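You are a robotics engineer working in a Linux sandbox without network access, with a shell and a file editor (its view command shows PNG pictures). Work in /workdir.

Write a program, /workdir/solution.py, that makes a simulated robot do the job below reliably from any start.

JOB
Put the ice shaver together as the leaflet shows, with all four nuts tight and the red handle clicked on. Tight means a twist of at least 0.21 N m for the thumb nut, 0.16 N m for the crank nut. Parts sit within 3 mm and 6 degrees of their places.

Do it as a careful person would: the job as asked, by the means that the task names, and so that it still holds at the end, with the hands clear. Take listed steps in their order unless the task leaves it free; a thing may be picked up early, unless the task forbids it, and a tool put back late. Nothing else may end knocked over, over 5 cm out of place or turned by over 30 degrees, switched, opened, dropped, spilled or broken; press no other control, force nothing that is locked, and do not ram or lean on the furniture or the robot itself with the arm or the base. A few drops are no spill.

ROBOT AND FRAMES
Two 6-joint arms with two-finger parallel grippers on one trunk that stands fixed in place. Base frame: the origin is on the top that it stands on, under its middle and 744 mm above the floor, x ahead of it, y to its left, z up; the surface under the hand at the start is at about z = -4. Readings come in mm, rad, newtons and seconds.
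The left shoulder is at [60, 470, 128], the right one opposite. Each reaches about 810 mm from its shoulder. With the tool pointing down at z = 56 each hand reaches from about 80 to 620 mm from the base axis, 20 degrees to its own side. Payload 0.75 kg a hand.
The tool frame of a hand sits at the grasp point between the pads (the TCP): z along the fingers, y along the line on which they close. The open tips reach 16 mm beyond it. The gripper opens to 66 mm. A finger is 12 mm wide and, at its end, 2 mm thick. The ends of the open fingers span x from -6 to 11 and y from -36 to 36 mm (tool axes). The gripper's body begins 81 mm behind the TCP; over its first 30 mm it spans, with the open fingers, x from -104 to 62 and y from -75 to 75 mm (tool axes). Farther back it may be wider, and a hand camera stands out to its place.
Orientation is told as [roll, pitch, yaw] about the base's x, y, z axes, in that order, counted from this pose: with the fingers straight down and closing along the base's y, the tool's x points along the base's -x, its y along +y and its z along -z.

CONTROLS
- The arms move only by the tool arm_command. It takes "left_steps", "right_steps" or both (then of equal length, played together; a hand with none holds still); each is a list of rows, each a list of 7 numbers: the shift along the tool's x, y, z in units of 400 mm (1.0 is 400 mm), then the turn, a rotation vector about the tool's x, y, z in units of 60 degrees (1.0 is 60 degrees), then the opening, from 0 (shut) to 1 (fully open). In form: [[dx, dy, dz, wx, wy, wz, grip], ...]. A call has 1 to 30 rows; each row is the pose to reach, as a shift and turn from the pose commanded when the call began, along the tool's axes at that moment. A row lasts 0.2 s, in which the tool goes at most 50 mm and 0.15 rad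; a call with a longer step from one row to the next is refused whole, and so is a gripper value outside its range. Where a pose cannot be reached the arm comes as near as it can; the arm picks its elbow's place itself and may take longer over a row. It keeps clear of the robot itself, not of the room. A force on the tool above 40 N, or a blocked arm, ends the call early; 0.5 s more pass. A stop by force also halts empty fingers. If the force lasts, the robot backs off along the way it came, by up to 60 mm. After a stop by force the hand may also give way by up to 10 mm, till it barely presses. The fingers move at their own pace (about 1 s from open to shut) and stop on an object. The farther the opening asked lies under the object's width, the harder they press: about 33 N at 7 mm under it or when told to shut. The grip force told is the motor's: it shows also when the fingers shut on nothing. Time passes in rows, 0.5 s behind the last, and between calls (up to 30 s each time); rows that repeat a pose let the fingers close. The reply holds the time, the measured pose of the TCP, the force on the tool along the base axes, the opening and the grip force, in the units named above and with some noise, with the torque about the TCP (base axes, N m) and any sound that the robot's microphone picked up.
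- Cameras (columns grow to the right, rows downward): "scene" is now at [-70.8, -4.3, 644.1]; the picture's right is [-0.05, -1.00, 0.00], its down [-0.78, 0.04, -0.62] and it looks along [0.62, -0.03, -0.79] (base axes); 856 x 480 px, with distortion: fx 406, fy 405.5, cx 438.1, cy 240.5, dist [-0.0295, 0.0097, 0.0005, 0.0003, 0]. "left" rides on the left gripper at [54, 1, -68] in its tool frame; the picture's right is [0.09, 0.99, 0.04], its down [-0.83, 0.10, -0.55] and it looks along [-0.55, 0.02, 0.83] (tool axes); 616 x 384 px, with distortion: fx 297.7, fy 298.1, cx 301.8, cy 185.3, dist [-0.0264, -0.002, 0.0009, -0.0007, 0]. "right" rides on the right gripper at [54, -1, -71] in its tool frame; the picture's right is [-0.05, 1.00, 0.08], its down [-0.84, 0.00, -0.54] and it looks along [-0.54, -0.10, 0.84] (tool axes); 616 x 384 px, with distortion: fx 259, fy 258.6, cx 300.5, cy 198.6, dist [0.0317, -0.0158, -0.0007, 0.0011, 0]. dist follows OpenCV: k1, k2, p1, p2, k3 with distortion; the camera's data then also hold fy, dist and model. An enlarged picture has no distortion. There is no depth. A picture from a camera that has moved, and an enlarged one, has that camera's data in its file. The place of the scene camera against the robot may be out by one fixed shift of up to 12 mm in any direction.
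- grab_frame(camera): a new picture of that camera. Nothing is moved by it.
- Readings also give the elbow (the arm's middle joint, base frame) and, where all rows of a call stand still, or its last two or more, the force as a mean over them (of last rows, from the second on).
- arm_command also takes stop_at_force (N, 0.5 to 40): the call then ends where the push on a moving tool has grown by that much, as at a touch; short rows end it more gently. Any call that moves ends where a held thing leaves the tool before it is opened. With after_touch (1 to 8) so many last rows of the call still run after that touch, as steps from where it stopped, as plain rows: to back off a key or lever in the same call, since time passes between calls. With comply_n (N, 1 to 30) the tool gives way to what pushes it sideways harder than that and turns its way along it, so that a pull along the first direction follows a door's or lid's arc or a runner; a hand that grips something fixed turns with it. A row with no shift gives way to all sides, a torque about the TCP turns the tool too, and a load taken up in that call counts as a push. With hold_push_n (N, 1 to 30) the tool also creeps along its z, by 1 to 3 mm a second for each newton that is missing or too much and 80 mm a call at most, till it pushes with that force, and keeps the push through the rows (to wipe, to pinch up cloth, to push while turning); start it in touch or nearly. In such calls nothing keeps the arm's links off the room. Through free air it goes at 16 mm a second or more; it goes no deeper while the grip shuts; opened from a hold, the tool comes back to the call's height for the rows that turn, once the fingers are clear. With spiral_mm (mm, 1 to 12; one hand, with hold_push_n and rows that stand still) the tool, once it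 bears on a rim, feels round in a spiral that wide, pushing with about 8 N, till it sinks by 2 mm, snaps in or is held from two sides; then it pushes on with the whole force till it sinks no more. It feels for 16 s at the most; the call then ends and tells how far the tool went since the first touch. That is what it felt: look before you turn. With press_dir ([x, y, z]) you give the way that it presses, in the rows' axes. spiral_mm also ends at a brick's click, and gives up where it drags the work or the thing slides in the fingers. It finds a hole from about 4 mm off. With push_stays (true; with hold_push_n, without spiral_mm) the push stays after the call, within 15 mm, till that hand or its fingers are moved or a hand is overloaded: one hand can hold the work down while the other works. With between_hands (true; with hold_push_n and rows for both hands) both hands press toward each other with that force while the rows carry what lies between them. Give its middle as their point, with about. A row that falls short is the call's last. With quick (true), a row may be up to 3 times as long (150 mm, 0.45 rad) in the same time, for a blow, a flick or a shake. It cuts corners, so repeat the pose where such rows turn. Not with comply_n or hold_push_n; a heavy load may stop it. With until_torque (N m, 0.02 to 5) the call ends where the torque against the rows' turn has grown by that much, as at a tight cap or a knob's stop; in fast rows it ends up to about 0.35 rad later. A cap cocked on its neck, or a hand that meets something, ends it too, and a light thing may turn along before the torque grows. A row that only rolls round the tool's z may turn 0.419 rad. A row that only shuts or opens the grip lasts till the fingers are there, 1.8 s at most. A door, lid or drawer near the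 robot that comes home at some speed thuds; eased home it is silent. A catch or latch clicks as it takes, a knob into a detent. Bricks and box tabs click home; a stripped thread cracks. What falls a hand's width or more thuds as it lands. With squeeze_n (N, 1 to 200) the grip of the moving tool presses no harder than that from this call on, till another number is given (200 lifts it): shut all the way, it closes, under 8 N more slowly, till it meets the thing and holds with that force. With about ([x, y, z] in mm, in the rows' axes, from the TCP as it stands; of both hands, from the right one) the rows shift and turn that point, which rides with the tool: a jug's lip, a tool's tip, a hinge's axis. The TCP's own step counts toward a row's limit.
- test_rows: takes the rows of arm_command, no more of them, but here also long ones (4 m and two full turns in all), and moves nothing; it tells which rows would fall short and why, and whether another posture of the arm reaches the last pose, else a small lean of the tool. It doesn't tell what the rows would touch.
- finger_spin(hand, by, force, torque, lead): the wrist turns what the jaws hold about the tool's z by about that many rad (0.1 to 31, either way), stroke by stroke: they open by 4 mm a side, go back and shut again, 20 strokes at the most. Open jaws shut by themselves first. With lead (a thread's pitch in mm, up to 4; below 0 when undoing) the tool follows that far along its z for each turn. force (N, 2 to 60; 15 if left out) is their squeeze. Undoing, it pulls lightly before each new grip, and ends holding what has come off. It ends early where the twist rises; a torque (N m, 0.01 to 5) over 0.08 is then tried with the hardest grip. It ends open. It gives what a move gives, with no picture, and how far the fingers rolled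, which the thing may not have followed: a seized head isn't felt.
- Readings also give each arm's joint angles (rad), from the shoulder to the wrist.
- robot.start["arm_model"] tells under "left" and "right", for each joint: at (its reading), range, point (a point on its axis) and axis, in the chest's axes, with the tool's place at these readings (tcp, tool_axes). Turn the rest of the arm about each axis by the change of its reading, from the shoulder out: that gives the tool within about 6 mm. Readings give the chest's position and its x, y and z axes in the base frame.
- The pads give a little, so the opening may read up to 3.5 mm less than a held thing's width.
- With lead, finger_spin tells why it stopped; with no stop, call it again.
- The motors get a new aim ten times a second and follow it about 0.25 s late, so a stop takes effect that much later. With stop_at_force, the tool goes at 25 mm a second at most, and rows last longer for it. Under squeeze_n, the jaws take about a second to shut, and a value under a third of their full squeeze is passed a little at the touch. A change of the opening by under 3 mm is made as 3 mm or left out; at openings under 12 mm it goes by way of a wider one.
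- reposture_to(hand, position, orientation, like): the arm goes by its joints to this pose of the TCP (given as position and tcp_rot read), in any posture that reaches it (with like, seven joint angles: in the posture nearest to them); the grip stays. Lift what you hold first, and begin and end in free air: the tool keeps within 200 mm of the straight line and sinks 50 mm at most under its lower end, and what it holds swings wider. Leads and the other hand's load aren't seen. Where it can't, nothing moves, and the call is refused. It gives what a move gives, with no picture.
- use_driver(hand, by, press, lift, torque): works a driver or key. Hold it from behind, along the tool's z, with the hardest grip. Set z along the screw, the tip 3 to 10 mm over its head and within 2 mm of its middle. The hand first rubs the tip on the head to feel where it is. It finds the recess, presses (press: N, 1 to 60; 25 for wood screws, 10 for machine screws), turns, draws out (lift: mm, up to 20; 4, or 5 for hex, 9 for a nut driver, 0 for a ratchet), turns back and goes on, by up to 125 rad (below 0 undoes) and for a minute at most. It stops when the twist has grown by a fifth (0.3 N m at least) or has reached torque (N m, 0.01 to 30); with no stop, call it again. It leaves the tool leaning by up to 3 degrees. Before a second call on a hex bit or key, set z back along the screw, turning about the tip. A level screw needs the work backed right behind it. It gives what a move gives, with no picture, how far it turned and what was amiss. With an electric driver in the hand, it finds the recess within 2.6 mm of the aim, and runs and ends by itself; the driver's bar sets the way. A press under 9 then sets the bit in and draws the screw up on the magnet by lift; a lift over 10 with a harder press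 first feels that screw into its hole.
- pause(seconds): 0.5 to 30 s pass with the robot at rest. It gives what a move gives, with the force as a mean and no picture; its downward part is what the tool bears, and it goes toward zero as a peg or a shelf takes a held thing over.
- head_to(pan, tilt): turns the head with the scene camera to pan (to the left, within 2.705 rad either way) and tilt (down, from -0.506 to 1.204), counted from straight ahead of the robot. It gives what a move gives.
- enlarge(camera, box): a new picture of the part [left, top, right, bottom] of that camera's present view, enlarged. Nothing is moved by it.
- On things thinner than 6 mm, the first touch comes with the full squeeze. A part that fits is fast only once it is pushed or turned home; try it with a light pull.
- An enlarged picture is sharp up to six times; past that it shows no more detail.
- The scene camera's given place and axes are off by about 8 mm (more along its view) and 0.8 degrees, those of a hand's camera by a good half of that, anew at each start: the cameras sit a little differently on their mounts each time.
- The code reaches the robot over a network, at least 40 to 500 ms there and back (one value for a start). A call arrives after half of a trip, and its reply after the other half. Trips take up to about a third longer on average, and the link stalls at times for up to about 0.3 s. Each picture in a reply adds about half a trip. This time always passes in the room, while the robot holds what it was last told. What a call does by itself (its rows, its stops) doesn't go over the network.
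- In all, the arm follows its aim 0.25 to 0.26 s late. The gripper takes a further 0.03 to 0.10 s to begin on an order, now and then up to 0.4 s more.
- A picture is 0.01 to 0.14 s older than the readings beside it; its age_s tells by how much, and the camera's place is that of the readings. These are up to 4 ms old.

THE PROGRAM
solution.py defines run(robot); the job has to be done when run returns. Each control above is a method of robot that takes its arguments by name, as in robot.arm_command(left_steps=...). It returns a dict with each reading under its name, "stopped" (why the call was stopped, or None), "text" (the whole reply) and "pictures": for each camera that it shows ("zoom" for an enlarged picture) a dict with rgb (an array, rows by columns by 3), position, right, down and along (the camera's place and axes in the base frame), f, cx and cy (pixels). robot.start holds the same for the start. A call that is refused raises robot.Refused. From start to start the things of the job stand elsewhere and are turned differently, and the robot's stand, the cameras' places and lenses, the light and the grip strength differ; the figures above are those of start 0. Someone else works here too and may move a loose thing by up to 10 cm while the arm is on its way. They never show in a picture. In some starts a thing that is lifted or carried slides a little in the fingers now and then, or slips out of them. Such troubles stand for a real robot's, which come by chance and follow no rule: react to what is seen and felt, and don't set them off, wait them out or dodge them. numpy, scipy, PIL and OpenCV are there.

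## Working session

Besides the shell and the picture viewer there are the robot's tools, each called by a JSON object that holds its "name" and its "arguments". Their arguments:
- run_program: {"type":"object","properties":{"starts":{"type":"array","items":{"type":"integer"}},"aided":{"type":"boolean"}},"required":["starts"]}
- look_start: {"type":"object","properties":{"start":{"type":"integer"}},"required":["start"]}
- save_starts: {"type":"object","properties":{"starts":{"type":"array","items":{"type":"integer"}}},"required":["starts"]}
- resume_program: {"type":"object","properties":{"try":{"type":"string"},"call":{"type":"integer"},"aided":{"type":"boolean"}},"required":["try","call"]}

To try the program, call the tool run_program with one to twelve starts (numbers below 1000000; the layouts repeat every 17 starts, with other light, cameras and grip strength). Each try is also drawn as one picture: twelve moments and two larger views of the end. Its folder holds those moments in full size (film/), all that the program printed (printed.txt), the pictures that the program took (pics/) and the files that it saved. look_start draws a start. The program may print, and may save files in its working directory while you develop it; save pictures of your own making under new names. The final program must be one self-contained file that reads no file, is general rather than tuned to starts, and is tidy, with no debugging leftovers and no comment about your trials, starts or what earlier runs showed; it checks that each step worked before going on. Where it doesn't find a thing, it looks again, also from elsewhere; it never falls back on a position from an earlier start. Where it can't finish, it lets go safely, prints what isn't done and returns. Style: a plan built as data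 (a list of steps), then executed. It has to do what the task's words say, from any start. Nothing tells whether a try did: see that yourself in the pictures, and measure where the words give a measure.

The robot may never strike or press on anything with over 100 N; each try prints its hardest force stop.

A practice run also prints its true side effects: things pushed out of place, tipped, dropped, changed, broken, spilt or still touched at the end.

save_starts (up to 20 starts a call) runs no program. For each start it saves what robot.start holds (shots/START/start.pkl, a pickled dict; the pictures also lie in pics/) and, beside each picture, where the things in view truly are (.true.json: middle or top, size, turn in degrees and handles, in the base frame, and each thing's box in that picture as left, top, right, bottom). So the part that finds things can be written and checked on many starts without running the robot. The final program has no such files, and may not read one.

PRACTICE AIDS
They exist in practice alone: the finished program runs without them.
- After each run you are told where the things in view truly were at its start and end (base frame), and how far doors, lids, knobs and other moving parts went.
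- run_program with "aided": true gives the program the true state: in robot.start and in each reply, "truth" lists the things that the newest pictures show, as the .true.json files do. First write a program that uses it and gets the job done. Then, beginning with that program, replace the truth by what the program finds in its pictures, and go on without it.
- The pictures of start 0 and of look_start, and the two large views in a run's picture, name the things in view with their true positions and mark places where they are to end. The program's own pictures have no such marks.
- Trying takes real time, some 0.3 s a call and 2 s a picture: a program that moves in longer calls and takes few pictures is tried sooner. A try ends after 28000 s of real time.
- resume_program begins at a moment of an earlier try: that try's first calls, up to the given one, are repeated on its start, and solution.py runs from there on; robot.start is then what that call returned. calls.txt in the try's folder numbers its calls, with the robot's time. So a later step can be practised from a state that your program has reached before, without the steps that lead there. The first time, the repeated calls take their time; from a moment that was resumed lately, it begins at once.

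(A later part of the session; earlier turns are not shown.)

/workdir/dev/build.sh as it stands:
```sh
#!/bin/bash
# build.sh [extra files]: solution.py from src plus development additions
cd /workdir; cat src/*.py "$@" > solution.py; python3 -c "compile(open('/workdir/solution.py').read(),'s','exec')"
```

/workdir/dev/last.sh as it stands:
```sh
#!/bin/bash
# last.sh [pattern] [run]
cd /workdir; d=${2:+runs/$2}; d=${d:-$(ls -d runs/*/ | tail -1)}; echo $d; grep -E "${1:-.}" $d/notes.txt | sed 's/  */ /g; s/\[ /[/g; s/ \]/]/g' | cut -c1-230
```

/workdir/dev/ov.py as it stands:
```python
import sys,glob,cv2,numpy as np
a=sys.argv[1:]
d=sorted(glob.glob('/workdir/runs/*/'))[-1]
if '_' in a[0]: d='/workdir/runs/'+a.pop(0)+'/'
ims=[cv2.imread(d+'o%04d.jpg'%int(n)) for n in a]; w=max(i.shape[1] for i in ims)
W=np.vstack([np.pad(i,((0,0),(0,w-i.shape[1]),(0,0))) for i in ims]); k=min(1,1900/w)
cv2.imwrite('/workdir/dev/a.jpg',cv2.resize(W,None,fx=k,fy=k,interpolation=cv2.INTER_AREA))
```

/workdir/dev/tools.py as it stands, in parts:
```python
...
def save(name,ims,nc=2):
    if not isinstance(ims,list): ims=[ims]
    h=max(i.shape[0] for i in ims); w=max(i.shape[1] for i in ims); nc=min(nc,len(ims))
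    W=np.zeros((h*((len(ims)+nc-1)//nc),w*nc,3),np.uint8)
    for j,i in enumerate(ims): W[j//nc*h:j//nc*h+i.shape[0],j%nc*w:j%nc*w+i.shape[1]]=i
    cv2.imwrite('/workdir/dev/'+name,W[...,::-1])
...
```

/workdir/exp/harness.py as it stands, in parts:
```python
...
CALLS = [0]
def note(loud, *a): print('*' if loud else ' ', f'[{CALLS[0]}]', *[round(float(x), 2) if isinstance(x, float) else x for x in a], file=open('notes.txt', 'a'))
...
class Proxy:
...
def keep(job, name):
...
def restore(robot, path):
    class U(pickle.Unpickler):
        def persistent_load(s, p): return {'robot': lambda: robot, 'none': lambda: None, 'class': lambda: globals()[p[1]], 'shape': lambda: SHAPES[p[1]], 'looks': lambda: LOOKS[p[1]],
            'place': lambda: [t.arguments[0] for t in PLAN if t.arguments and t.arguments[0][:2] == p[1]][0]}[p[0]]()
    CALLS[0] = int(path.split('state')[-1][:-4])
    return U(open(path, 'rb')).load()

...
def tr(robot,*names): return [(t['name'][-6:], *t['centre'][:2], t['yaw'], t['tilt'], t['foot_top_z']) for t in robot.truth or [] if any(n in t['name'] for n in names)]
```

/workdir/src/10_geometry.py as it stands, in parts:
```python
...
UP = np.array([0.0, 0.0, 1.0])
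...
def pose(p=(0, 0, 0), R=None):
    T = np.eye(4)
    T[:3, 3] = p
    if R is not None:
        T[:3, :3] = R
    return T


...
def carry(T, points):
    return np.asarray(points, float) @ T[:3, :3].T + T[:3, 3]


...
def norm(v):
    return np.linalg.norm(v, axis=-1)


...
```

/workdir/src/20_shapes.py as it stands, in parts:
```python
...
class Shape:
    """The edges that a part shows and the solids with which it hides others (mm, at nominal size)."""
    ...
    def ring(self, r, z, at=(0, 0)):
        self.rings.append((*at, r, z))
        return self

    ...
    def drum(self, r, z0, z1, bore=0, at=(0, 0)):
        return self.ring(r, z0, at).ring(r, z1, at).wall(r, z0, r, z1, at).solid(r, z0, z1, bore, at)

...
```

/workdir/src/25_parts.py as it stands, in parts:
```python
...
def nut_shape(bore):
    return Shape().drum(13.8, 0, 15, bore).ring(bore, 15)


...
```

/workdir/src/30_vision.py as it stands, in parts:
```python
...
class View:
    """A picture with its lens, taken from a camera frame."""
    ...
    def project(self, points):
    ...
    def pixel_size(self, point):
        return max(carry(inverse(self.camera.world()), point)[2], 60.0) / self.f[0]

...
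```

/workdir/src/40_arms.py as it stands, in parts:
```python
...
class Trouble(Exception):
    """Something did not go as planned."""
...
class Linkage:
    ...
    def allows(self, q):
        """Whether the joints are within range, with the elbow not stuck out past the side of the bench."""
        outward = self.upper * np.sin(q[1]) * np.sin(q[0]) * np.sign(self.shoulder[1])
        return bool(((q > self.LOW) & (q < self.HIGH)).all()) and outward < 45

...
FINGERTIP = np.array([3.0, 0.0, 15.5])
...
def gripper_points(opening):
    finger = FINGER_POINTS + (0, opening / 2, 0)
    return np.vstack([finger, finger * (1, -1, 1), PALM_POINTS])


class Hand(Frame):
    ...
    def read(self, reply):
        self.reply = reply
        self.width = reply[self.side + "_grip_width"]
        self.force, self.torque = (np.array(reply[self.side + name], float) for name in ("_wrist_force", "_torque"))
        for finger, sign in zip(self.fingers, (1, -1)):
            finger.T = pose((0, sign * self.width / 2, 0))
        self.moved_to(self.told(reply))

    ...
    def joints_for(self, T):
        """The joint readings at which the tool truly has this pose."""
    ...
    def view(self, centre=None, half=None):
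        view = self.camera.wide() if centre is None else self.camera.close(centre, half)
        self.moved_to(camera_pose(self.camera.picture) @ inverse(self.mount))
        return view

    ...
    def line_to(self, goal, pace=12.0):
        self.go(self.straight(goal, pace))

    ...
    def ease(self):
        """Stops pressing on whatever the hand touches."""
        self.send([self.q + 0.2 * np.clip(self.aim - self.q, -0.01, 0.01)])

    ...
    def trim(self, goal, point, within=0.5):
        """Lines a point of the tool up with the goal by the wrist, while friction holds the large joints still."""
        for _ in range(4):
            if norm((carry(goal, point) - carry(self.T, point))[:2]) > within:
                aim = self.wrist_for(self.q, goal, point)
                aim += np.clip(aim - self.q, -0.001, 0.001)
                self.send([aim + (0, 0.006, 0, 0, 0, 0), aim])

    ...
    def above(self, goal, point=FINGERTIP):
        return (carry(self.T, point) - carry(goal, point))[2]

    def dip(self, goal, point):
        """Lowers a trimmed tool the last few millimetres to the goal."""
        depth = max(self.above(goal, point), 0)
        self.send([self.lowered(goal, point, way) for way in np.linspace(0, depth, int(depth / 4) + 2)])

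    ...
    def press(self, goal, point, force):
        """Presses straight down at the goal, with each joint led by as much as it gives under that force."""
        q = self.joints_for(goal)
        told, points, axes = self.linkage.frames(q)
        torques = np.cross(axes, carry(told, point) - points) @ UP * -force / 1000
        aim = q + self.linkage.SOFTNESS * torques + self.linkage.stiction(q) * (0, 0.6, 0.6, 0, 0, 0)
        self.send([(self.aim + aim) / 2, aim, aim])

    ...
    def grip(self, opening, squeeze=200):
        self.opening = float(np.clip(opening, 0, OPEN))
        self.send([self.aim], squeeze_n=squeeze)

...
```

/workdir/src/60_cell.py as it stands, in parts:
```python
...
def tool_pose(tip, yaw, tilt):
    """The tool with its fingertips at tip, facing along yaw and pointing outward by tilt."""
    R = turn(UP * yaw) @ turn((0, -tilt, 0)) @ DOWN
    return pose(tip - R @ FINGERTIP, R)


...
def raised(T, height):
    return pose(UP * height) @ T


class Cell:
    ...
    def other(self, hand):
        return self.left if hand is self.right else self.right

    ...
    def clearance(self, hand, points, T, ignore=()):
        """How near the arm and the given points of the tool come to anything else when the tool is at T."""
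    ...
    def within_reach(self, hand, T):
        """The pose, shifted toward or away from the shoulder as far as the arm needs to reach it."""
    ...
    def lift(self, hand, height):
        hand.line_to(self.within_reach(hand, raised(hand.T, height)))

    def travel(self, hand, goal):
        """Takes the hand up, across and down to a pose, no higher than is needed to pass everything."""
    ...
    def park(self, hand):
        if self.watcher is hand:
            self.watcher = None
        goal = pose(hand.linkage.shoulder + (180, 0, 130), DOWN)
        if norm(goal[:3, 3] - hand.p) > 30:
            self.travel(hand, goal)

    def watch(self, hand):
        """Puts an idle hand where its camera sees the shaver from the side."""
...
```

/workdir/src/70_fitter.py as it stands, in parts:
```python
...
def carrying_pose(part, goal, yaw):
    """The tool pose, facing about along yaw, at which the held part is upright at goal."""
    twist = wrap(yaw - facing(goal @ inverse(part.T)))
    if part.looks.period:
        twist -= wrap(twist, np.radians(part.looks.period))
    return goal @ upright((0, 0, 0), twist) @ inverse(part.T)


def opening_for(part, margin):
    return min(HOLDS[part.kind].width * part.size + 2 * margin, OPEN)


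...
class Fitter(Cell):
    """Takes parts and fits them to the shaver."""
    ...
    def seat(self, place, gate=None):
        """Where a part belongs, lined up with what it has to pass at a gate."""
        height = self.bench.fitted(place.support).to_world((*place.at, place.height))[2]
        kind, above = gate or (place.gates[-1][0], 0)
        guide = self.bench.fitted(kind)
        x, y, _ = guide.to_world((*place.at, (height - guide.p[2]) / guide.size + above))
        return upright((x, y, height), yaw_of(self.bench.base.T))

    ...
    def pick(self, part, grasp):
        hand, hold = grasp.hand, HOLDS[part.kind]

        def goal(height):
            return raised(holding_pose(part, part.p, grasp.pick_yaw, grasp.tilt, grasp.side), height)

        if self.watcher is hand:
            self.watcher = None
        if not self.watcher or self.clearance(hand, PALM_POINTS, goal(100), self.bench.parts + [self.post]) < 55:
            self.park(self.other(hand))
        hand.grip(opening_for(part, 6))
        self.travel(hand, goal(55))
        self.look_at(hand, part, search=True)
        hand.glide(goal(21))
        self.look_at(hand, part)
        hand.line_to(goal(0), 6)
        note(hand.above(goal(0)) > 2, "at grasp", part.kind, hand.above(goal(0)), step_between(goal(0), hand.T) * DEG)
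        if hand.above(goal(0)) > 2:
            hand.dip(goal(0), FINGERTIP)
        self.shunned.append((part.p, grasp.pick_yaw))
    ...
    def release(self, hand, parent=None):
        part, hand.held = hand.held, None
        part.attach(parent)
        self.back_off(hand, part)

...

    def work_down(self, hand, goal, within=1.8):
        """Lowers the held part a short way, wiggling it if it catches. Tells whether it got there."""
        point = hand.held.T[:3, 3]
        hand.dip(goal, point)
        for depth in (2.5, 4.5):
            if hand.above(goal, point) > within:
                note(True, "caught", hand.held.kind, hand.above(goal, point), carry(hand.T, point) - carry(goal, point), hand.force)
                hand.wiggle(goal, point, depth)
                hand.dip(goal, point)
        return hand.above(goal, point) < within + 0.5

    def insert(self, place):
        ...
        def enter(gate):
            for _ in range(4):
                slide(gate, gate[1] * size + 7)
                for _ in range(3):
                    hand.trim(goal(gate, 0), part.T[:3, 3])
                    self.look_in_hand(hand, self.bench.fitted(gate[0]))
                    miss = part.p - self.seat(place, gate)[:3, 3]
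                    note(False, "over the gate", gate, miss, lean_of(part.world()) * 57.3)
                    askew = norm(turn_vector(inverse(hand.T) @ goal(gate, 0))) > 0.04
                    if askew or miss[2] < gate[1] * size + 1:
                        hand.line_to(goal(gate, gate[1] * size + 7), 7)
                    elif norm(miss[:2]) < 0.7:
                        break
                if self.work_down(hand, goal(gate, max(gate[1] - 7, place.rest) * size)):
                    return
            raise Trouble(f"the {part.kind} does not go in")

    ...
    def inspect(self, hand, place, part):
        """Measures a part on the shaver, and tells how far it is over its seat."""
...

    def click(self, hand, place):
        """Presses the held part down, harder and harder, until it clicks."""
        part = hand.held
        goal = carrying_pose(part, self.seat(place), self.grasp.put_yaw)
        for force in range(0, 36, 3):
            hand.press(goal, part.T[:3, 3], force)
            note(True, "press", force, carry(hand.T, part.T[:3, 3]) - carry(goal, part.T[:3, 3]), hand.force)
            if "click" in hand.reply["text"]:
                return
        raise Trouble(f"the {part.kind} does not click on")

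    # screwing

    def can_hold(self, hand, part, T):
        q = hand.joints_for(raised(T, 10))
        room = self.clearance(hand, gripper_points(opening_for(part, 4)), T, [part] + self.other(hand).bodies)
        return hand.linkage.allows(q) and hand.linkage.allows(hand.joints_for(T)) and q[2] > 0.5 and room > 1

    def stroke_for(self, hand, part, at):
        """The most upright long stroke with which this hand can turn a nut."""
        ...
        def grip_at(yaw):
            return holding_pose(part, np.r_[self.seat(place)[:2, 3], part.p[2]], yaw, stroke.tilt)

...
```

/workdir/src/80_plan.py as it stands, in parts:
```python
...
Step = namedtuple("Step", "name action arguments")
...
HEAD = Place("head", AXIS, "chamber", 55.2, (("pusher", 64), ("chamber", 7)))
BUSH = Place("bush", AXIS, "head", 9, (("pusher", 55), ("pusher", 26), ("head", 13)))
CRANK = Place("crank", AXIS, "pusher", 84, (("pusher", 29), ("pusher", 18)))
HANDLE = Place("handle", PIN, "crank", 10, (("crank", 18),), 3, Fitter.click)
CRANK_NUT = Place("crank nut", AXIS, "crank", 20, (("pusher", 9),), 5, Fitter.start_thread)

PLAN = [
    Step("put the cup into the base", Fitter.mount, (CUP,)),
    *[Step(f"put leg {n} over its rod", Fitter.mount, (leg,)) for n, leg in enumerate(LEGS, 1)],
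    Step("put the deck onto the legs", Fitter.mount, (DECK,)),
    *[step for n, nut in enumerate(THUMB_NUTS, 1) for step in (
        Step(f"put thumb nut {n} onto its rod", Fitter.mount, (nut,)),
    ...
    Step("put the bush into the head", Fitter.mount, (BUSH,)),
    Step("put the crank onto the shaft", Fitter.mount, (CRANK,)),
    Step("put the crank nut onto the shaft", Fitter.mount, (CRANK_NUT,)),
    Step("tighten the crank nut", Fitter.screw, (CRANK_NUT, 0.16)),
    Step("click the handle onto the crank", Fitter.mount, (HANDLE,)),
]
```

```bash
cd /workdir && python3 - <<'E'
p='src/70_fitter.py'; s=open(p).read()
i=s.index('    def click(self'); j=s.index('    # screwing')
s=s[:i]+'''    # pressing

    def press_home(self, place, top, gap):
        """Presses on the top of a push-fit part with both fingertips, gap apart, until it is home."""
        hand, part = self.right, self.mounted[place]
        way = part.p - hand.linkage.shoulder
        points = gripper_points(gap * part.size)

        def goal(height):
            T = tool_pose(self.seat(place)[:3, 3] + UP * (top * part.size + height), yaw, tilt)
            return T @ pose(FINGERTIP - corner)

        for tilt, aside in product(np.radians([0, 10, 20, 30, 40]), (0, 0.5, -0.5)):
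            yaw, corner = np.arctan2(way[1], way[0]) + aside, FINGERTIP + (5 * (tilt > 0), 0, 0)
            high = hand.joints_for(goal(35))
            if hand.linkage.allows(high) and high[2] > 0.5 and self.clearance(hand, points, goal(2), [part]) > 1:
                break
        else:
            raise Trouble(f"the {part.kind} is out of reach")
        self.approach(hand, goal(30), gap * part.size + 8)
        height = self.inspect(hand, place, part)
        hand.line_to(goal(height + 5), 7)
        hand.trim(goal(0), corner, 0.8)
        hand.grip(gap * part.size)
        hand.dip(goal(height), corner)
        drift = np.zeros(3)
        for force in range(3, 46, 3):
            target = goal(max(hand.above(goal(0), corner) - 1.5, -8))
            hand.press(pose(-drift) @ target, corner, force)
            drift += (carry(hand.T, corner) - carry(target, corner)) * (0.5, 0.5, 0)
            note(True, "press", force, carry(hand.T, corner) - carry(goal(0), corner), hand.force, hand.view() and tr(hand.robot, "bush", "k arm", "head"))
            if "click" in hand.reply["text"] or hand.force[2] > 30:
                break
        hand.ease()
        self.lift(hand, 25)
        if self.inspect(hand, place, part) > 1.5:
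            raise Trouble(f"the {part.kind} does not go home")

    def approach(self, hand, goal, opening):
        if self.watcher is hand:
            self.park(hand)
        self.watch(self.other(hand))
        hand.grip(opening)
        self.travel(hand, self.within_reach(hand, goal))

'''+s[j:]
s=s.replace('''        if self.watcher is hand:
            self.park(hand)
        self.watch(self.left)
        hand.grip(opening_for(part, 4))
        self.travel(hand, self.within_reach(hand, raised(grip_at(stroke.first - whole / 2), 32)))
''','''        self.approach(hand, raised(grip_at(stroke.first - whole / 2), 32), opening_for(part, 4))
''')
open(p,'w').write(s)
p='src/80_plan.py'; s=open(p).read()
s=s.replace('("head", 13)))','("head", 13)), 10)').replace('3, Fitter.click)','8)')
s=s.replace('''    Step("put the crank onto''','''    Step("press the bush home", Fitter.press_home, (BUSH, 23, 20)),
    Step("put the crank onto''').replace('''    Step("click the handle onto the crank", Fitter.mount, (HANDLE,)),
''','''    Step("put the handle onto the crank", Fitter.mount, (HANDLE,)),
    Step("click the handle on", Fitter.press_home, (HANDLE, 43, 8)),
''')
open(p,'w').write(s)
E
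cat > exp/r.py <<'E'
def run(robot):
    robot = Proxy(robot); F = restore(robot,'/workdir/runs/033_start16/state1107.pkl'); B=F.bench
    h=F.right; part=h.held
    goal=lambda z: raised(carrying_pose(part,F.seat(BUSH),F.grasp.put_yaw),z)
    try:
        F.work_down(h,goal(9),3); F.mounted[BUSH]=part; F.release(h,B.base)
        for step in PLAN[-7:]:
            step.action(F, *step.arguments); keep(F, step.name)
    except Exception as e: note(True, traceback.format_exc()[-400:])
E
dev/build.sh exp/harness.py exp/r.py
```

```text
(no output)
```

{"name": "resume_program", "arguments": {"try": "033_start16", "call": 1107, "aided": true}}

```text
start 16: the program ran to its end; ended at 1574 s after 202 calls; force stops 0; side effects: shaver top is still touched; picture: runs/036_start16/film.png
truly, at the start (base frame, mm): shaver base middle [384.0, -79.0, 55.0], turned -104.0 degrees; steel ice cup middle [309.0, 69.0, 31.0], turned -121.0 degrees; shaver leg middle [470.0, 309.0, 45.0], turned -155.0 degrees; shaver leg middle [424.0, 298.0, 45.0], turned -117.0 degrees; shaver leg middle [368.0, 272.0, 45.0], turned -110.0 degrees; shaver deck middle [436.0, 174.0, 18.0], turned 93.0 degrees; grating disc middle [457.0, -280.0, 13.0], turned -127.0 degrees; ice chamber middle [461.0, -383.0, 36.0], turned -100.0 degrees; spiked pusher middle [461.0, -450.0, 64.0], turned 128.0 degrees; chamber head middle [385.0, -363.0, 16.0], turned -113.0 degrees; brass bush middle [392.0, -276.0, 16.0], turned -91.0 degrees; crank arm middle [327.0, -303.0, 26.0], turned -89.0 degrees; thumb nut middle [281.0, 274.0, 12.0], turned -50.0 degrees; thumb nut middle [284.0, 215.0, 12.0], turned 155.0 degrees; thumb nut middle [333.0, -381.0, 12.0], turned 33.0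 degrees; crank nut middle [308.0, 140.0, 12.0], turned 139.0 degrees
truly, at the end (base frame, mm): shaver base middle [384.0, -79.0, 55.0], turned -104.0 degrees; steel ice cup middle [385.0, -77.0, 39.0], turned -138.0 degrees; shaver leg middle [333.0, -133.0, 53.0], turned 100.0 degrees; shaver leg middle [364.0, -8.0, 53.0], turned 124.0 degrees; shaver leg middle [456.0, -97.0, 53.0], turned 129.0 degrees; shaver deck middle [379.0, -62.0, 106.0], turned 16.0 degrees; grating disc middle [384.0, -79.0, 109.0], turned -127.0 degrees; ice chamber middle [385.0, -80.0, 136.0], turned 8.0 degrees; spiked pusher middle [385.0, -80.0, 166.0], turned -167.0 degrees; chamber head middle [385.0, -80.0, 171.0], turned -82.0 degrees; brass bush middle [385.0, -80.0, 180.0], turned -75.0 degrees; crank arm middle [379.0, -115.0, 207.0], turned -98.0 degrees; thumb nut middle [363.0, -8.0, 108.0], turned 45.0 degrees; thumb nut middle [456.0, -96.0, 108.0], turned -73.0 degrees; thumb nut middle [333.0, -132.0, 108.0], turned 27.0 degrees; crank nut middle [384.0, -80.0, 228.0], turned 132.0 degrees
```

```bash
cd /workdir && dev/last.sh '^\*|^[^ ]|File|STATE|inspect|stroke' | sed 's/\.0,/,/g; s/\.0\]/]/g' | head -70
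```

```text
runs/036_start16/
 [1114] inspect bush [0.61 0.67 0.57] [0.67 0.9 10.49] 1.26
 [1114] === STATE put the bush into the head t 1380.6 cpu 1
 [1121] inspect bush [0.62 0.67 0.57] [0.66 0.87 10.53] 1.25
* [1129] press 3 [-0.12 0.42 9.2] [6.3 8.7 9.6] [('r head', 384, -78, -83, 0, [160, 182]), ('s bush', 385, -78, -76, 3, [176, 202]), ('nk arm', 326, -304, -88, 0, [12, 40])]
* [1131] press 6 [-0.05 0.36 9.04] [6.2 8.1 12.8] [('r head', 384, -78, -83, 0, [160, 182]), ('s bush', 385, -78, -76, 3, [176, 202]), ('nk arm', 326, -304, -88, 0, [12, 40])]
* [1133] press 9 [-0.41 -0.07 8.86] [-0.1 0. 6.3] [('r head', 384, -78, -83, 0, [160, 182]), ('s bush', 385, -78, -76, 2, [177, 201]), ('nk arm', 326, -304, -88, 0, [12, 40])]
* [1135] press 12 [-0.31 0.03 8.76] [3.4 4.9 12.] [('r head', 384, -78, -83, 0, [160, 182]), ('s bush', 385, -78, -76, 2, [177, 201]), ('nk arm', 326, -304, -88, 0, [12, 40])]
* [1137] press 15 [-0.99 -0.55 7.34] [3.4 4.4 12.7] [('r head', 384, -78, -83, 0, [160, 182]), ('s bush', 385, -78, -76, 1, [176, 200]), ('nk arm', 326, -304, -88, 0, [12, 40])]
* [1139] press 18 [-1.11 -0.75 6.95] [0.6 0.9 12.4] [('r head', 384, -78, -83, 0, [160, 182]), ('s bush', 384, -78, -76, 2, [175, 200]), ('nk arm', 326, -304, -88, 0, [12, 40])]
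* [1141] press 21 [-1.4 -1.48 6.22] [-7.6 -7.4 8.8] [('r head', 384, -78, -83, 0, [160, 182]), ('s bush', 384, -78, -76, 3, [174, 200]), ('nk arm', 326, -304, -88, 0, [12, 40])]
* [1143] press 24 [-0.61 -0.44 5.74] [-0.5 0.6 17.3] [('r head', 384, -78, -83, 0, [160, 182]), ('s bush', 385, -78, -76, 0, [175, 198]), ('nk arm', 326, -304, -88, 0, [12, 40])]
* [1145] press 27 [-0.8 -0.72 4.43] [-3.9 -5. 14.9] [('r head', 384, -78, -83, 0, [160, 182]), ('s bush', 385, -78, -76, 1, [173, 197]), ('nk arm', 326, -304, -88, 0, [12, 40])]
* [1147] press 30 [-0.72 -0.68 4.33] [-4.2 -7.4 16.1] [('r head', 384, -78, -83, 0, [160, 182]), ('s bush', 385, -78, -76, 1, [173, 197]), ('nk arm', 326, -304, -88, 0, [12, 40])]
* [1149] press 33 [-0.52 -0.38 4.13] [-5.7 -6.9 16.5] [('r head', 384, -78, -83, 0, [160, 182]), ('s bush', 385, -78, -76, 0, [173, 196]), ('nk arm', 326, -304, -88, 0, [12, 40])]
* [1151] press 36 [-0.36 -0.67 0.45] [-5.6 -7.5 15.9] [('r head', 384, -78, -83, 0, [160, 182]), ('s bush', 385, -78, -76, 1, [169, 193]), ('nk arm', 326, -304, -88, 0, [12, 40])]
* [1153] press 39 [-0.22 -0.21 -0.31] [2. 1.5 28.4] [('r head', 385, -78, -83, 0, [160, 182]), ('s bush', 385, -78, -76, 0, [169, 192]), ('nk arm', 326, -304, -88, 0, [12, 40])]
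* [1155] press 42 [-0.12 -0.21 -0.31] [-0.4 0.1 28.5] [('r head', 385, -78, -83, 0, [160, 182]), ('s bush', 385, -78, -76, 0, [169, 192]), ('nk arm', 326, -304, -88, 0, [12, 40])]
* [1157] press 45 [-0.2 -0.2 -0.32] [-3.7 -4.1 27.6] [('r head', 385, -78, -83, 0, [160, 182]), ('s bush', 385, -78, -76, 0, [169, 192]), ('nk arm', 326, -304, -88, 0, [12, 40])]
* [1162] search bush [0.18 1.26 0.16 0.03] [-0.22 0.06 -11.01 1.19 0.34 -0.]
 [1162] inspect bush [0.68 0.73 0.56] [0.79 0.83 -0.29] 0.45
 [1162] === STATE press the bush home t 1413.1 cpu 3
* [1176] search crank [0.4 0.71 0.7 0.31] [3.15 -0.24 -0.92 3.6 0.58 7.8]
* [1176] fit pinch[0.2 -0.5 0.1 4. 1.2 1.5]
* [1205] down crank [0.28 0.25 1.25] 1.5
* [1211] search crank [1.02 0.96 0.96] [0.21 0.04 -1.16 1.15 4.42 0.8]
* [1211] fit crank[0.2 -0. -1.2 0.7 4.7 1.4]
 [1211] inspect crank [0.63 0.65 0.45] [0.19 0. 0.02] 3.25
 [1211] === STATE put the crank onto the shaft t 1456.1 cpu 13
* [1228] held crank nut [0.41 0.]
* [1237] search crank nut [0.28 0.38 0.39 0.27] [-2.5 0.35 -2.65 0.99 0.95 -0.1]
* [1252] caught crank nut 4.8 [0.5 0.31 4.8] [-3.3 -4.3 2.8]
* [1254] caught crank nut 4.68 [0.05 1.83 4.68] [-4.4 -5.8 2.1]
* [1279] caught crank nut 4.32 [0.09 0.31 4.32] [-3. -3.6 2.1]
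* [1281] caught crank nut 4.41 [-0.5 0.77 4.41] [-3.1 -3.8 3.]
* [1291] held crank nut [0.04 0.39 0.37]
* [1292] caught crank nut 3.89 [0.63 0.96 3.89] [-6.9 -7.6 0.1]
* [1294] caught crank nut 3.96 [-0.94 1.83 3.96] [-5.4 -6.4 -0.3]
* [1304] held crank nut [0.16 0.39 0.37]
* [1305] caught crank nut 4.23 [-0.01 0.78 4.23] [-5. -6.2 -0.1]
* [1307] caught crank nut 4.06 [0.34 0.97 4.06] [-4.9 -6.4 0.1]
* [1309] 
 File "solution.py", line 1623, in mount
 File "solution.py", line 1586, in insert
 File "solution.py", line 1576, in enter
<run_path>.Trouble: the crank nut does not go in
```

```bash
cd /workdir && python3 dev/ov.py 1237 1251 1304; grep -E 'crank nut|gate' runs/036_start16/notes.txt | sed 's/  */ /g' | grep -E '\[12[2-7]' | cut -c1-120 | head -30; for n in 1235 1249 1262 1276; do grep "^$n " runs/036_start16/truth.txt | grep -oE "\('(ed pusher|crank nut|crank arm)'[^)]*\)" | tr '\n' ' '; echo; done
```

```text
 [1222] seen crank nut [0.59 0. ]
 [1223] at grasp crank nut -0.52 [ 1.18 -1.71 -0.09 0.31 0.06 -0.21]
 [1228] search crank nut [0.18 0.17 0.15 0.15] [-0.12 -0.01 0.32 0.06 -0. -0. ]
* [1228] held crank nut [0.41 0. ]
* [1237] search crank nut [0.28 0.38 0.39 0.27] [-2.5 0.35 -2.65 0.99 0.95 -0.1 ]
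 [1237] held crank nut [0.2 0.46 0.22]
 [1246] search crank nut [0.38 0.36 0.21 0.27] [-0.61 -0.12 0.44 -0.17 -0.93 0.01]
 [1246] held crank nut [0.17 0.47 0.32]
 [1246] over the gate ('pusher', 9) [ 0.86 0.76 14.46] 0.81
 [1251] search crank nut [0.35 0.33 0.21 0.19] [-0.06 0.04 0.06 -0.33 -0.61 0.03]
 [1251] held crank nut [0.17 0.45 0.31]
 [1251] over the gate ('pusher', 9) [-0.06 -0.06 13.77] 0.87
* [1252] caught crank nut 4.8 [0.5 0.31 4.8 ] [-3.3 -4.3 2.8]
* [1254] caught crank nut 4.68 [0.05 1.83 4.68] [-4.4 -5.8 2.1]
 [1264] search crank nut [0.41 0.42 0.26 0.26] [ 0.18 -0. -0.3 -0.4 -1.38 0.03]
 [1264] held crank nut [0.14 0.5 0.37]
 [1264] over the gate ('pusher', 9) [-0.98 1.17 12.98] 1.27
 [1271] search crank nut [0.33 0.31 0.16 0.16] [ 0.27 -0.27 0.12 -0.36 0.31 0.03]
 [1271] held crank nut [0.09 0.45 0.32]
 [1271] over the gate ('pusher', 9) [-0.44 1.02 12.35] 0.37
 [1278] search crank nut [0.37 0.35 0.2 0.14] [ 0.23 0.13 0.41 0.12 -0.31 -0.01]
 [1278] held crank nut [0.08 0.5 0.3 ]
 [1278] over the gate ('pusher', 9) [ 0.06 -0.09 11.28] 0.2
* [1279] caught crank nut 4.32 [0.09 0.31 4.32] [-3. -3.6 2.1]
('ed pusher', 385.0, -79.0, -171.0, 1, [109.0, 223.0]) ('crank arm', 378.0, -114.0, -102.0, 2, [191.0, 223.0]) ('crank nut', 387.0, -75.0, 124.0, 0, [248.0, 263.0]) 
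('ed pusher', 385.0, -79.0, -171.0, 1, [109.0, 223.0]) ('crank arm', 378.0, -114.0, -102.0, 2, [191.0, 223.0]) ('crank nut', 385.0, -79.0, 124.0, 1, [224.0, 239.0]) 
('ed pusher', 385.0, -78.0, -170.0, 0, [113.0, 226.0]) ('crank arm', 379.0, -114.0, -100.0, 2, [195.0, 226.0]) ('crank nut', 385.0, -78.0, 127.0, 0, [223.0, 238.0]) 
('ed pusher', 384.0, -81.0, -170.0, 0, [111.0, 225.0]) ('crank arm', 378.0, -116.0, -100.0, 1, [194.0, 224.0]) ('crank nut', 384.0, -81.0, 127.0, 0, [222.0, 237.0]) 
```

View /workdir/dev/a.jpg

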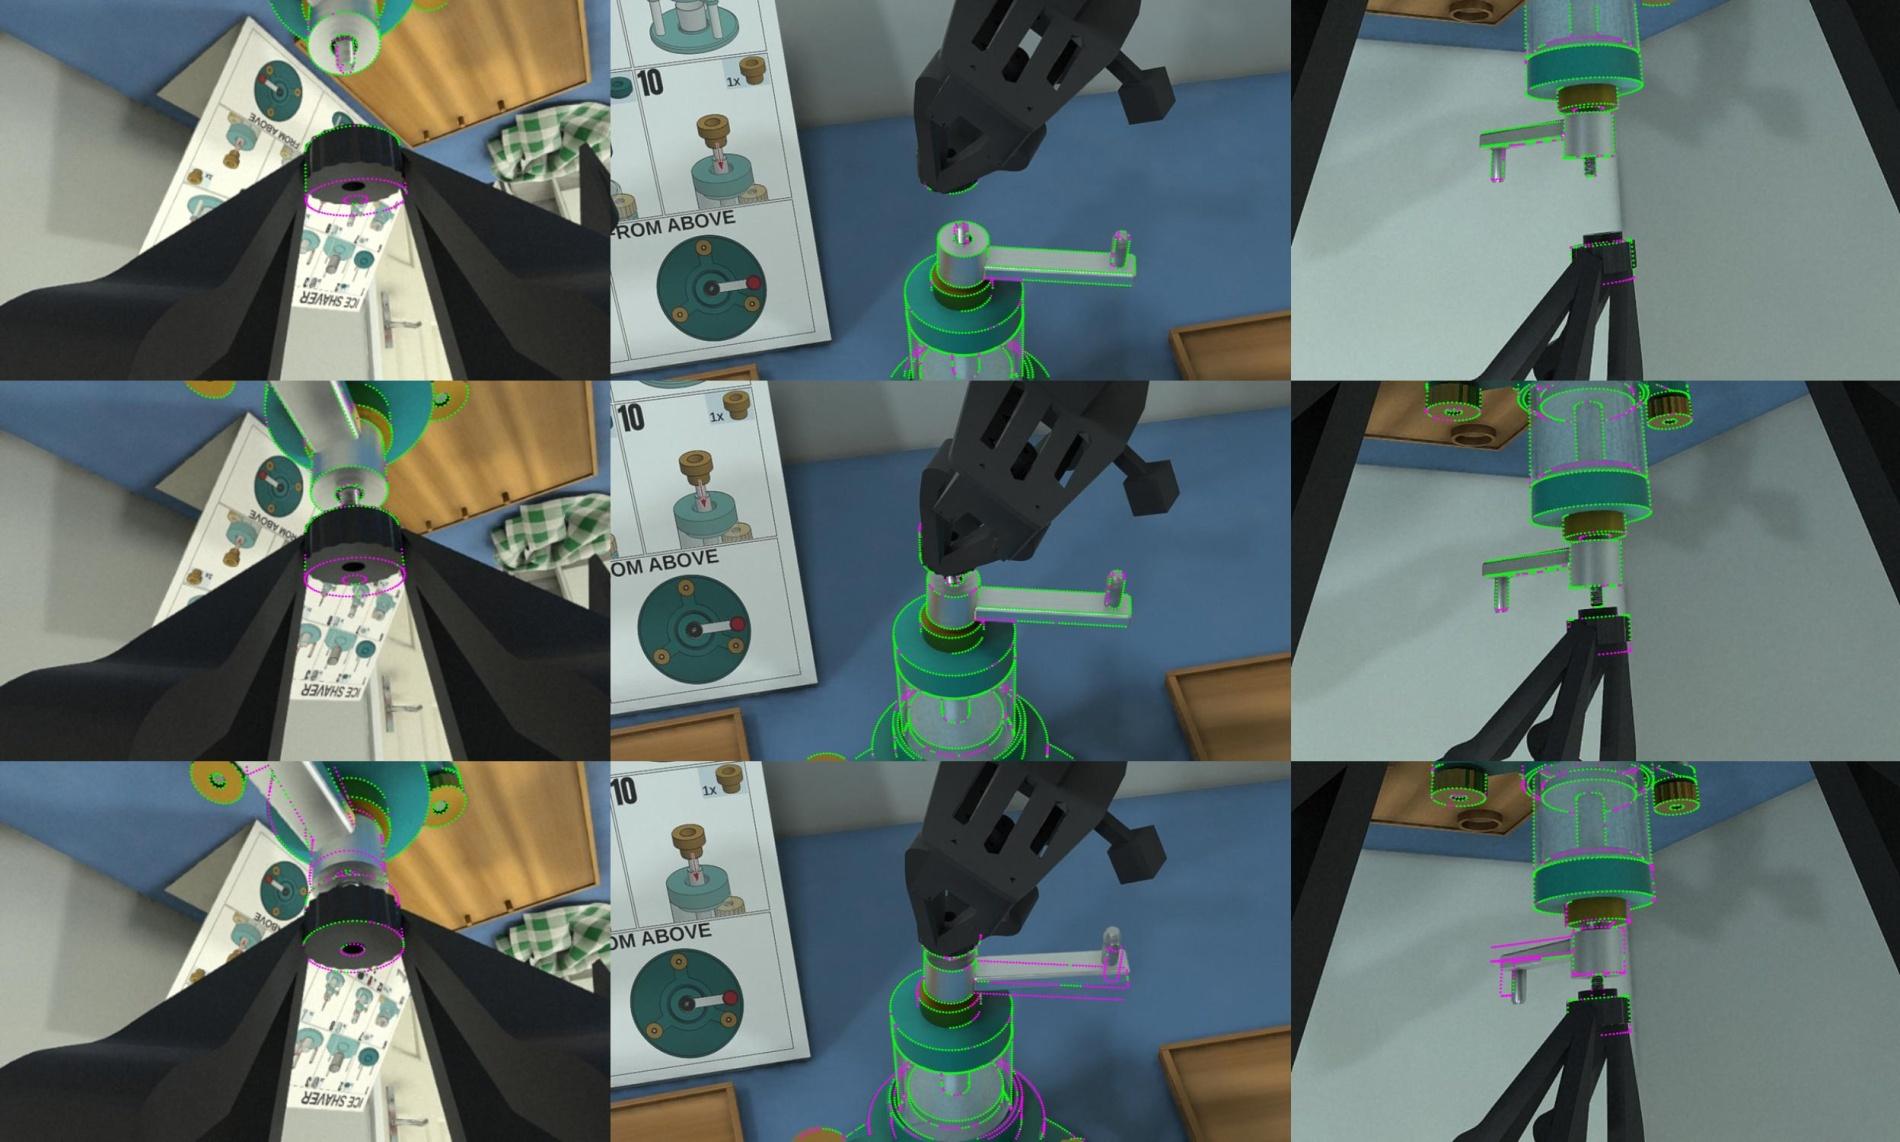

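```bash
cd /workdir && cat > dev/nut.py <<'E'
exec(open('/workdir/dev/tools.py').read()); exec(open('/workdir/exp/harness.py').read())
import json
F=restore(None,'/workdir/runs/036_start16/state1211.pkl'); B=F.bench
fs=sorted(glob.glob('runs/036_start16/pics/*zoom.json')); out=[]
for f in fs:
    j=json.load(open(f))
    if norm(np.array(j['position'])-F.left.camera.p)<60: out.append((f,j))
print(len(out),out[-1][1].keys())
def view(k):
    f,j=out[k]; j['rgb']=cv2.imread(f[:-4]+'png')[...,::-1]; j.setdefault('f',j.get('fx')); return View(j,F.left.camera)
ims=[]
for k,p in ((-1,F.seat(CRANK_NUT)[:3,3]+UP*12),(0,[q for q in B.parts if q.kind=='thumb nut' and q.p[1]>-40][0].middle)):
    v=view(k); u=v.project(p).astype(int); print(v.pixel_size(p),u)
    im=np.pad(v.rgb,((50,50),(50,50),(0,0)))[u[1]:u[1]+100,u[0]:u[0]+100][::-1,::-1]; ims.append(cv2.resize((255*(im/255)**.6).astype(np.uint8),None,fx=8,fy=8,interpolation=cv2.INTER_CUBIC))
save('a.jpg',ims)
E
python3 dev/nut.py
```

```text
10 dict_keys(['position', 'right', 'down', 'along', 'f', 'cx', 'cy', 'age_s'])
0.44459476719195407 [376 266]
0.40757972015265903 [397  25]
```

View /workdir/dev/a.jpg

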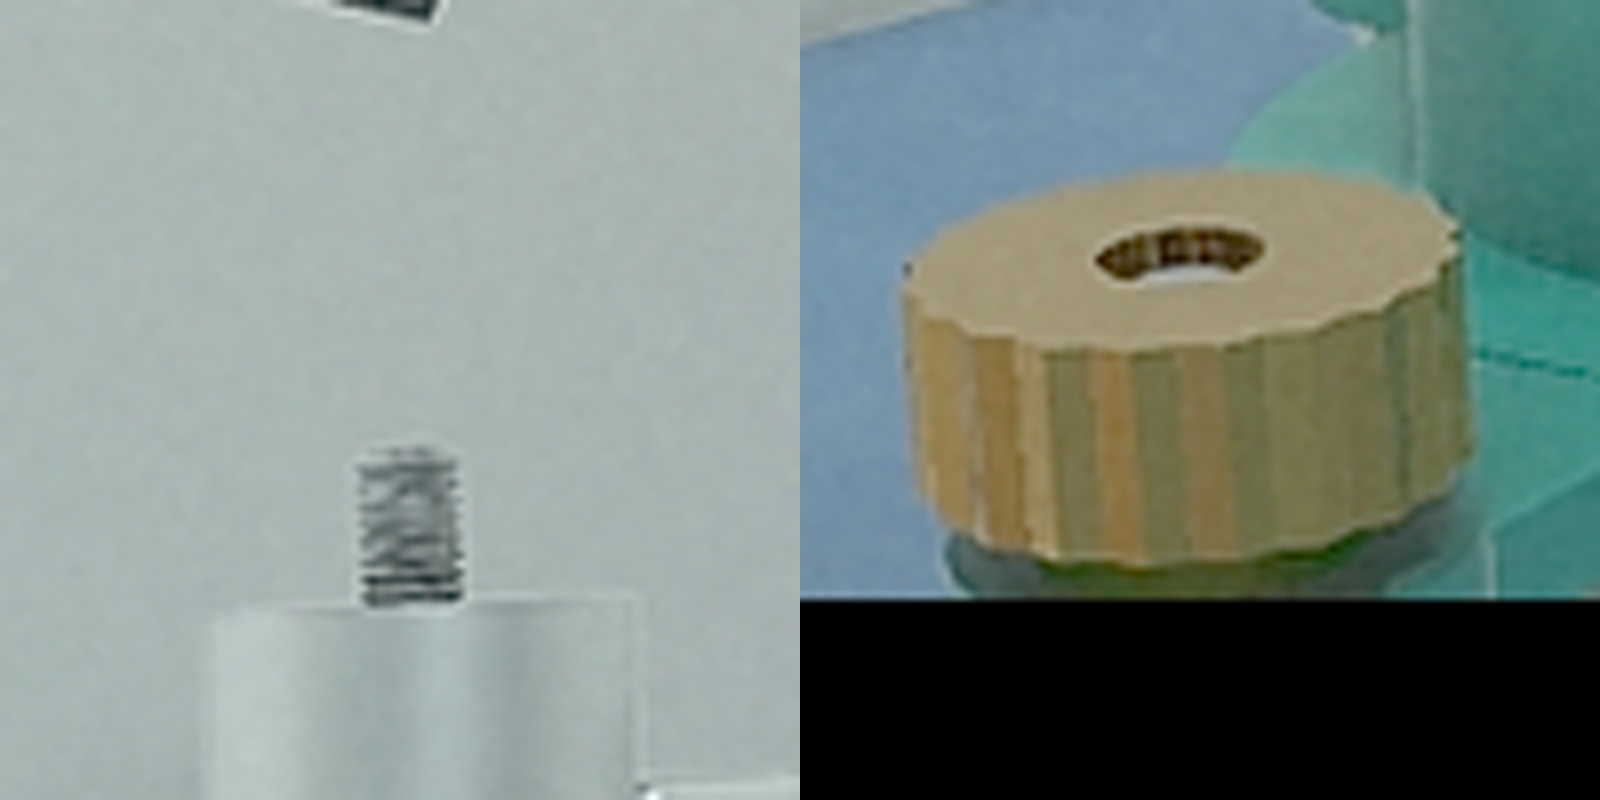

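```bash
cd /workdir && python3 - <<'E'
def sub(p,*pairs):
    s=open(p).read()
    for a,b in pairs:
        assert a in s,a; s=s.replace(a,b)
    open(p,'w').write(s)
open('dev/sub.py','w').write('''def sub(p,*pairs):
    import glob
    p=glob.glob('/workdir/src/'+p+'*')[0] if '/' not in p else p
    s=open(p).read()
    for a,b in pairs:
        assert a in s,a; s=s.replace(a,b)
    open(p,'w').write(s)
def cut(p,a,b,new):
    import glob
    p=glob.glob('/workdir/src/'+p+'*')[0] if '/' not in p else p
    s=open(p).read(); i=s.index(a); j=s.index(b,i+1) if b else len(s)
    open(p,'w').write(s[:i]+new+s[j:])
''')
sub('src/25_parts.py',('Shape().drum(13.8, 0, 15, bore).ring(bore, 15)','Shape().drum(13.8, 4, 15, bore).drum(9, 0, 4, bore).ring(bore, 15)'))
sub('src/80_plan.py',('(("pusher", 9),), 5,','(("pusher", 9),), 6,'))
sub('src/70_fitter.py',('max(gate[1] - 7, place.rest) * size)','max(gate[1] - 7, place.rest - 1) * size)'),('within=1.8','within=2.0'))
E
cat > exp/r.py <<'E'
def run(robot):
    robot = Proxy(robot); F = restore(robot,'/workdir/runs/036_start16/state1211.pkl'); B=F.bench
    ins=Fitter.inspect
    def hook(s,*a):
        try: return ins(s,*a)
        finally:
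            note(True,tr(robot,'pusher','crank'))
            if CALLS[0]>1310: raise StopIteration
    Fitter.inspect=hook
    try:
        for step in PLAN[-4:]:
            step.action(F, *step.arguments); keep(F, step.name)
    except Exception as e: note(True, traceback.format_exc()[-400:])
E
dev/build.sh exp/harness.py exp/r.py; sed -i 's/| cut/| sed "s\/\\.0,\/,\/g; s\/\\.0\\]\/]\/g" | cut/' dev/last.sh
```

```text
(no output)
```

{"name": "resume_program", "arguments": {"try": "036_start16", "call": 1211, "aided": true}}

```text
start 16: the program ran to its end; ended at 1590 s after 109 calls; force stops 0; side effects: the hand isn't clear of shaver pusher; picture: runs/037_start16/film.png
truly, at the start (base frame, mm): shaver base middle [384.0, -79.0, 55.0], turned -104.0 degrees; steel ice cup middle [309.0, 69.0, 31.0], turned -121.0 degrees; shaver leg middle [470.0, 309.0, 45.0], turned -155.0 degrees; shaver leg middle [424.0, 298.0, 45.0], turned -117.0 degrees; shaver leg middle [368.0, 272.0, 45.0], turned -110.0 degrees; shaver deck middle [436.0, 174.0, 18.0], turned 93.0 degrees; grating disc middle [457.0, -280.0, 13.0], turned -127.0 degrees; ice chamber middle [461.0, -383.0, 36.0], turned -100.0 degrees; spiked pusher middle [461.0, -450.0, 64.0], turned 128.0 degrees; chamber head middle [385.0, -363.0, 16.0], turned -113.0 degrees; brass bush middle [392.0, -276.0, 16.0], turned -91.0 degrees; crank arm middle [327.0, -303.0, 26.0], turned -89.0 degrees; thumb nut middle [281.0, 274.0, 12.0], turned -50.0 degrees; thumb nut middle [284.0, 215.0, 12.0], turned 155.0 degrees; thumb nut middle [333.0, -381.0, 12.0], turned 33.0 degrees; crank nut middle [308.0, 140.0, 12.0], turned 139.0 degrees
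truly, at the end (base frame, mm): shaver base middle [384.0, -79.0, 55.0], turned -104.0 degrees; steel ice cup middle [385.0, -77.0, 39.0], turned -138.0 degrees; shaver leg middle [333.0, -133.0, 53.0], turned 100.0 degrees; shaver leg middle [364.0, -8.0, 53.0], turned 124.0 degrees; shaver leg middle [456.0, -97.0, 53.0], turned 129.0 degrees; shaver deck middle [379.0, -62.0, 106.0], turned 16.0 degrees; grating disc middle [384.0, -79.0, 109.0], turned -127.0 degrees; ice chamber middle [384.0, -79.0, 136.0], turned 4.0 degrees; spiked pusher middle [385.0, -79.0, 166.0], turned -107.0 degrees; chamber head middle [384.0, -79.0, 171.0], turned -86.0 degrees; brass bush middle [384.0, -78.0, 180.0], turned -78.0 degrees; crank arm middle [413.0, -101.0, 207.0], turned -39.0 degrees; thumb nut middle [363.0, -8.0, 108.0], turned 45.0 degrees; thumb nut middle [456.0, -96.0, 108.0], turned -73.0 degrees; thumb nut middle [333.0, -132.0, 108.0], turned 27.0 degrees; crank nut middle [385.0, -79.0, 228.0], turned -172.0 degrees
```

```bash
cd /workdir && dev/last.sh '^\*|^[^ ]|File|STATE|inspect|stroke|down' | head -70
```

```text
runs/037_start16/
* [1254] caught crank nut 2.03 [0.31 0.43 2.03] [0.2 1.2 3.7]
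 [1260] down crank nut [-0.74 1.14 5.94] 0.58
 [1267] inspect crank nut [0.61 0.6 0.61] [-0.57 0.58 5.81] 0.3
* [1267] [('pusher', 385, -79, 105, 0, [109, 223]), ('nk arm', 349, -75, 174, 2, [191, 223]), ('nk nut', 384, -79, 40, 0, [220, 235])]
 [1267] === STATE put the crank nut onto the shaft t 1515.1 cpu 6
 [1267] stroke [12. 123.46 -19.78]
 [1274] inspect crank nut [0.54 0.57 0.6] [-0.84 0.84 5.88] 0.13
* [1274] [('pusher', 385, -79, 105, 0, [109, 223]), ('nk arm', 349, -75, 174, 2, [191, 223]), ('nk nut', 384, -79, 40, 0, [220, 235])]
 [1280] inspect crank nut [0.54 0.51 0.6] [-0.78 0.96 5.86] 0.13
* [1280] [('pusher', 385, -79, 105, 0, [109, 223]), ('nk arm', 349, -75, 174, 2, [191, 223]), ('nk nut', 384, -79, 40, 0, [220, 235])]
 [1290] inspect crank nut [0.52 0.56 0.58] [0.27 1.26 5.83] 0.13
* [1290] [('pusher', 384, -79, -38, 1, [109, 223]), ('nk arm', 415, -60, 30, 2, [191, 223]), ('nk nut', 385, -78, -103, 1, [220, 235])]
 [1300] inspect crank nut [0.55 0.48 0.59] [-0.27 0.36 5.73] 0.13
* [1300] [('pusher', 384, -80, 179, 0, [109, 223]), ('nk arm', 370, -113, -113, 2, [192, 223]), ('nk nut', 384, -80, 113, 0, [220, 235])]
 [1310] inspect crank nut [0.53 0.51 0.58] [-0.41 1.79 5.83] 0.13
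* [1310] [('pusher', 384, -79, 36, 1, [109, 224]), ('nk arm', 375, -44, 105, 2, [191, 223]), ('nk nut', 384, -78, -29, 1, [220, 235])]
 [1320] inspect crank nut [0.51 0.5 0.6] [0.51 0.54 5.95] 0.13
* [1320] [('pusher', 385, -79, -107, 1, [109, 223]), ('nk arm', 413, -101, -39, 2, [191, 223]), ('nk nut', 385, -79, -172, 1, [220, 235])]
* [1320] Traceback (most recent call last):
 File "solution.py", line 1877, in run
 File "solution.py", line 1741, in screw
 height = self.inspect(hand, place, part)
 File "solution.py", line 1873, in hook
StopIteration
```

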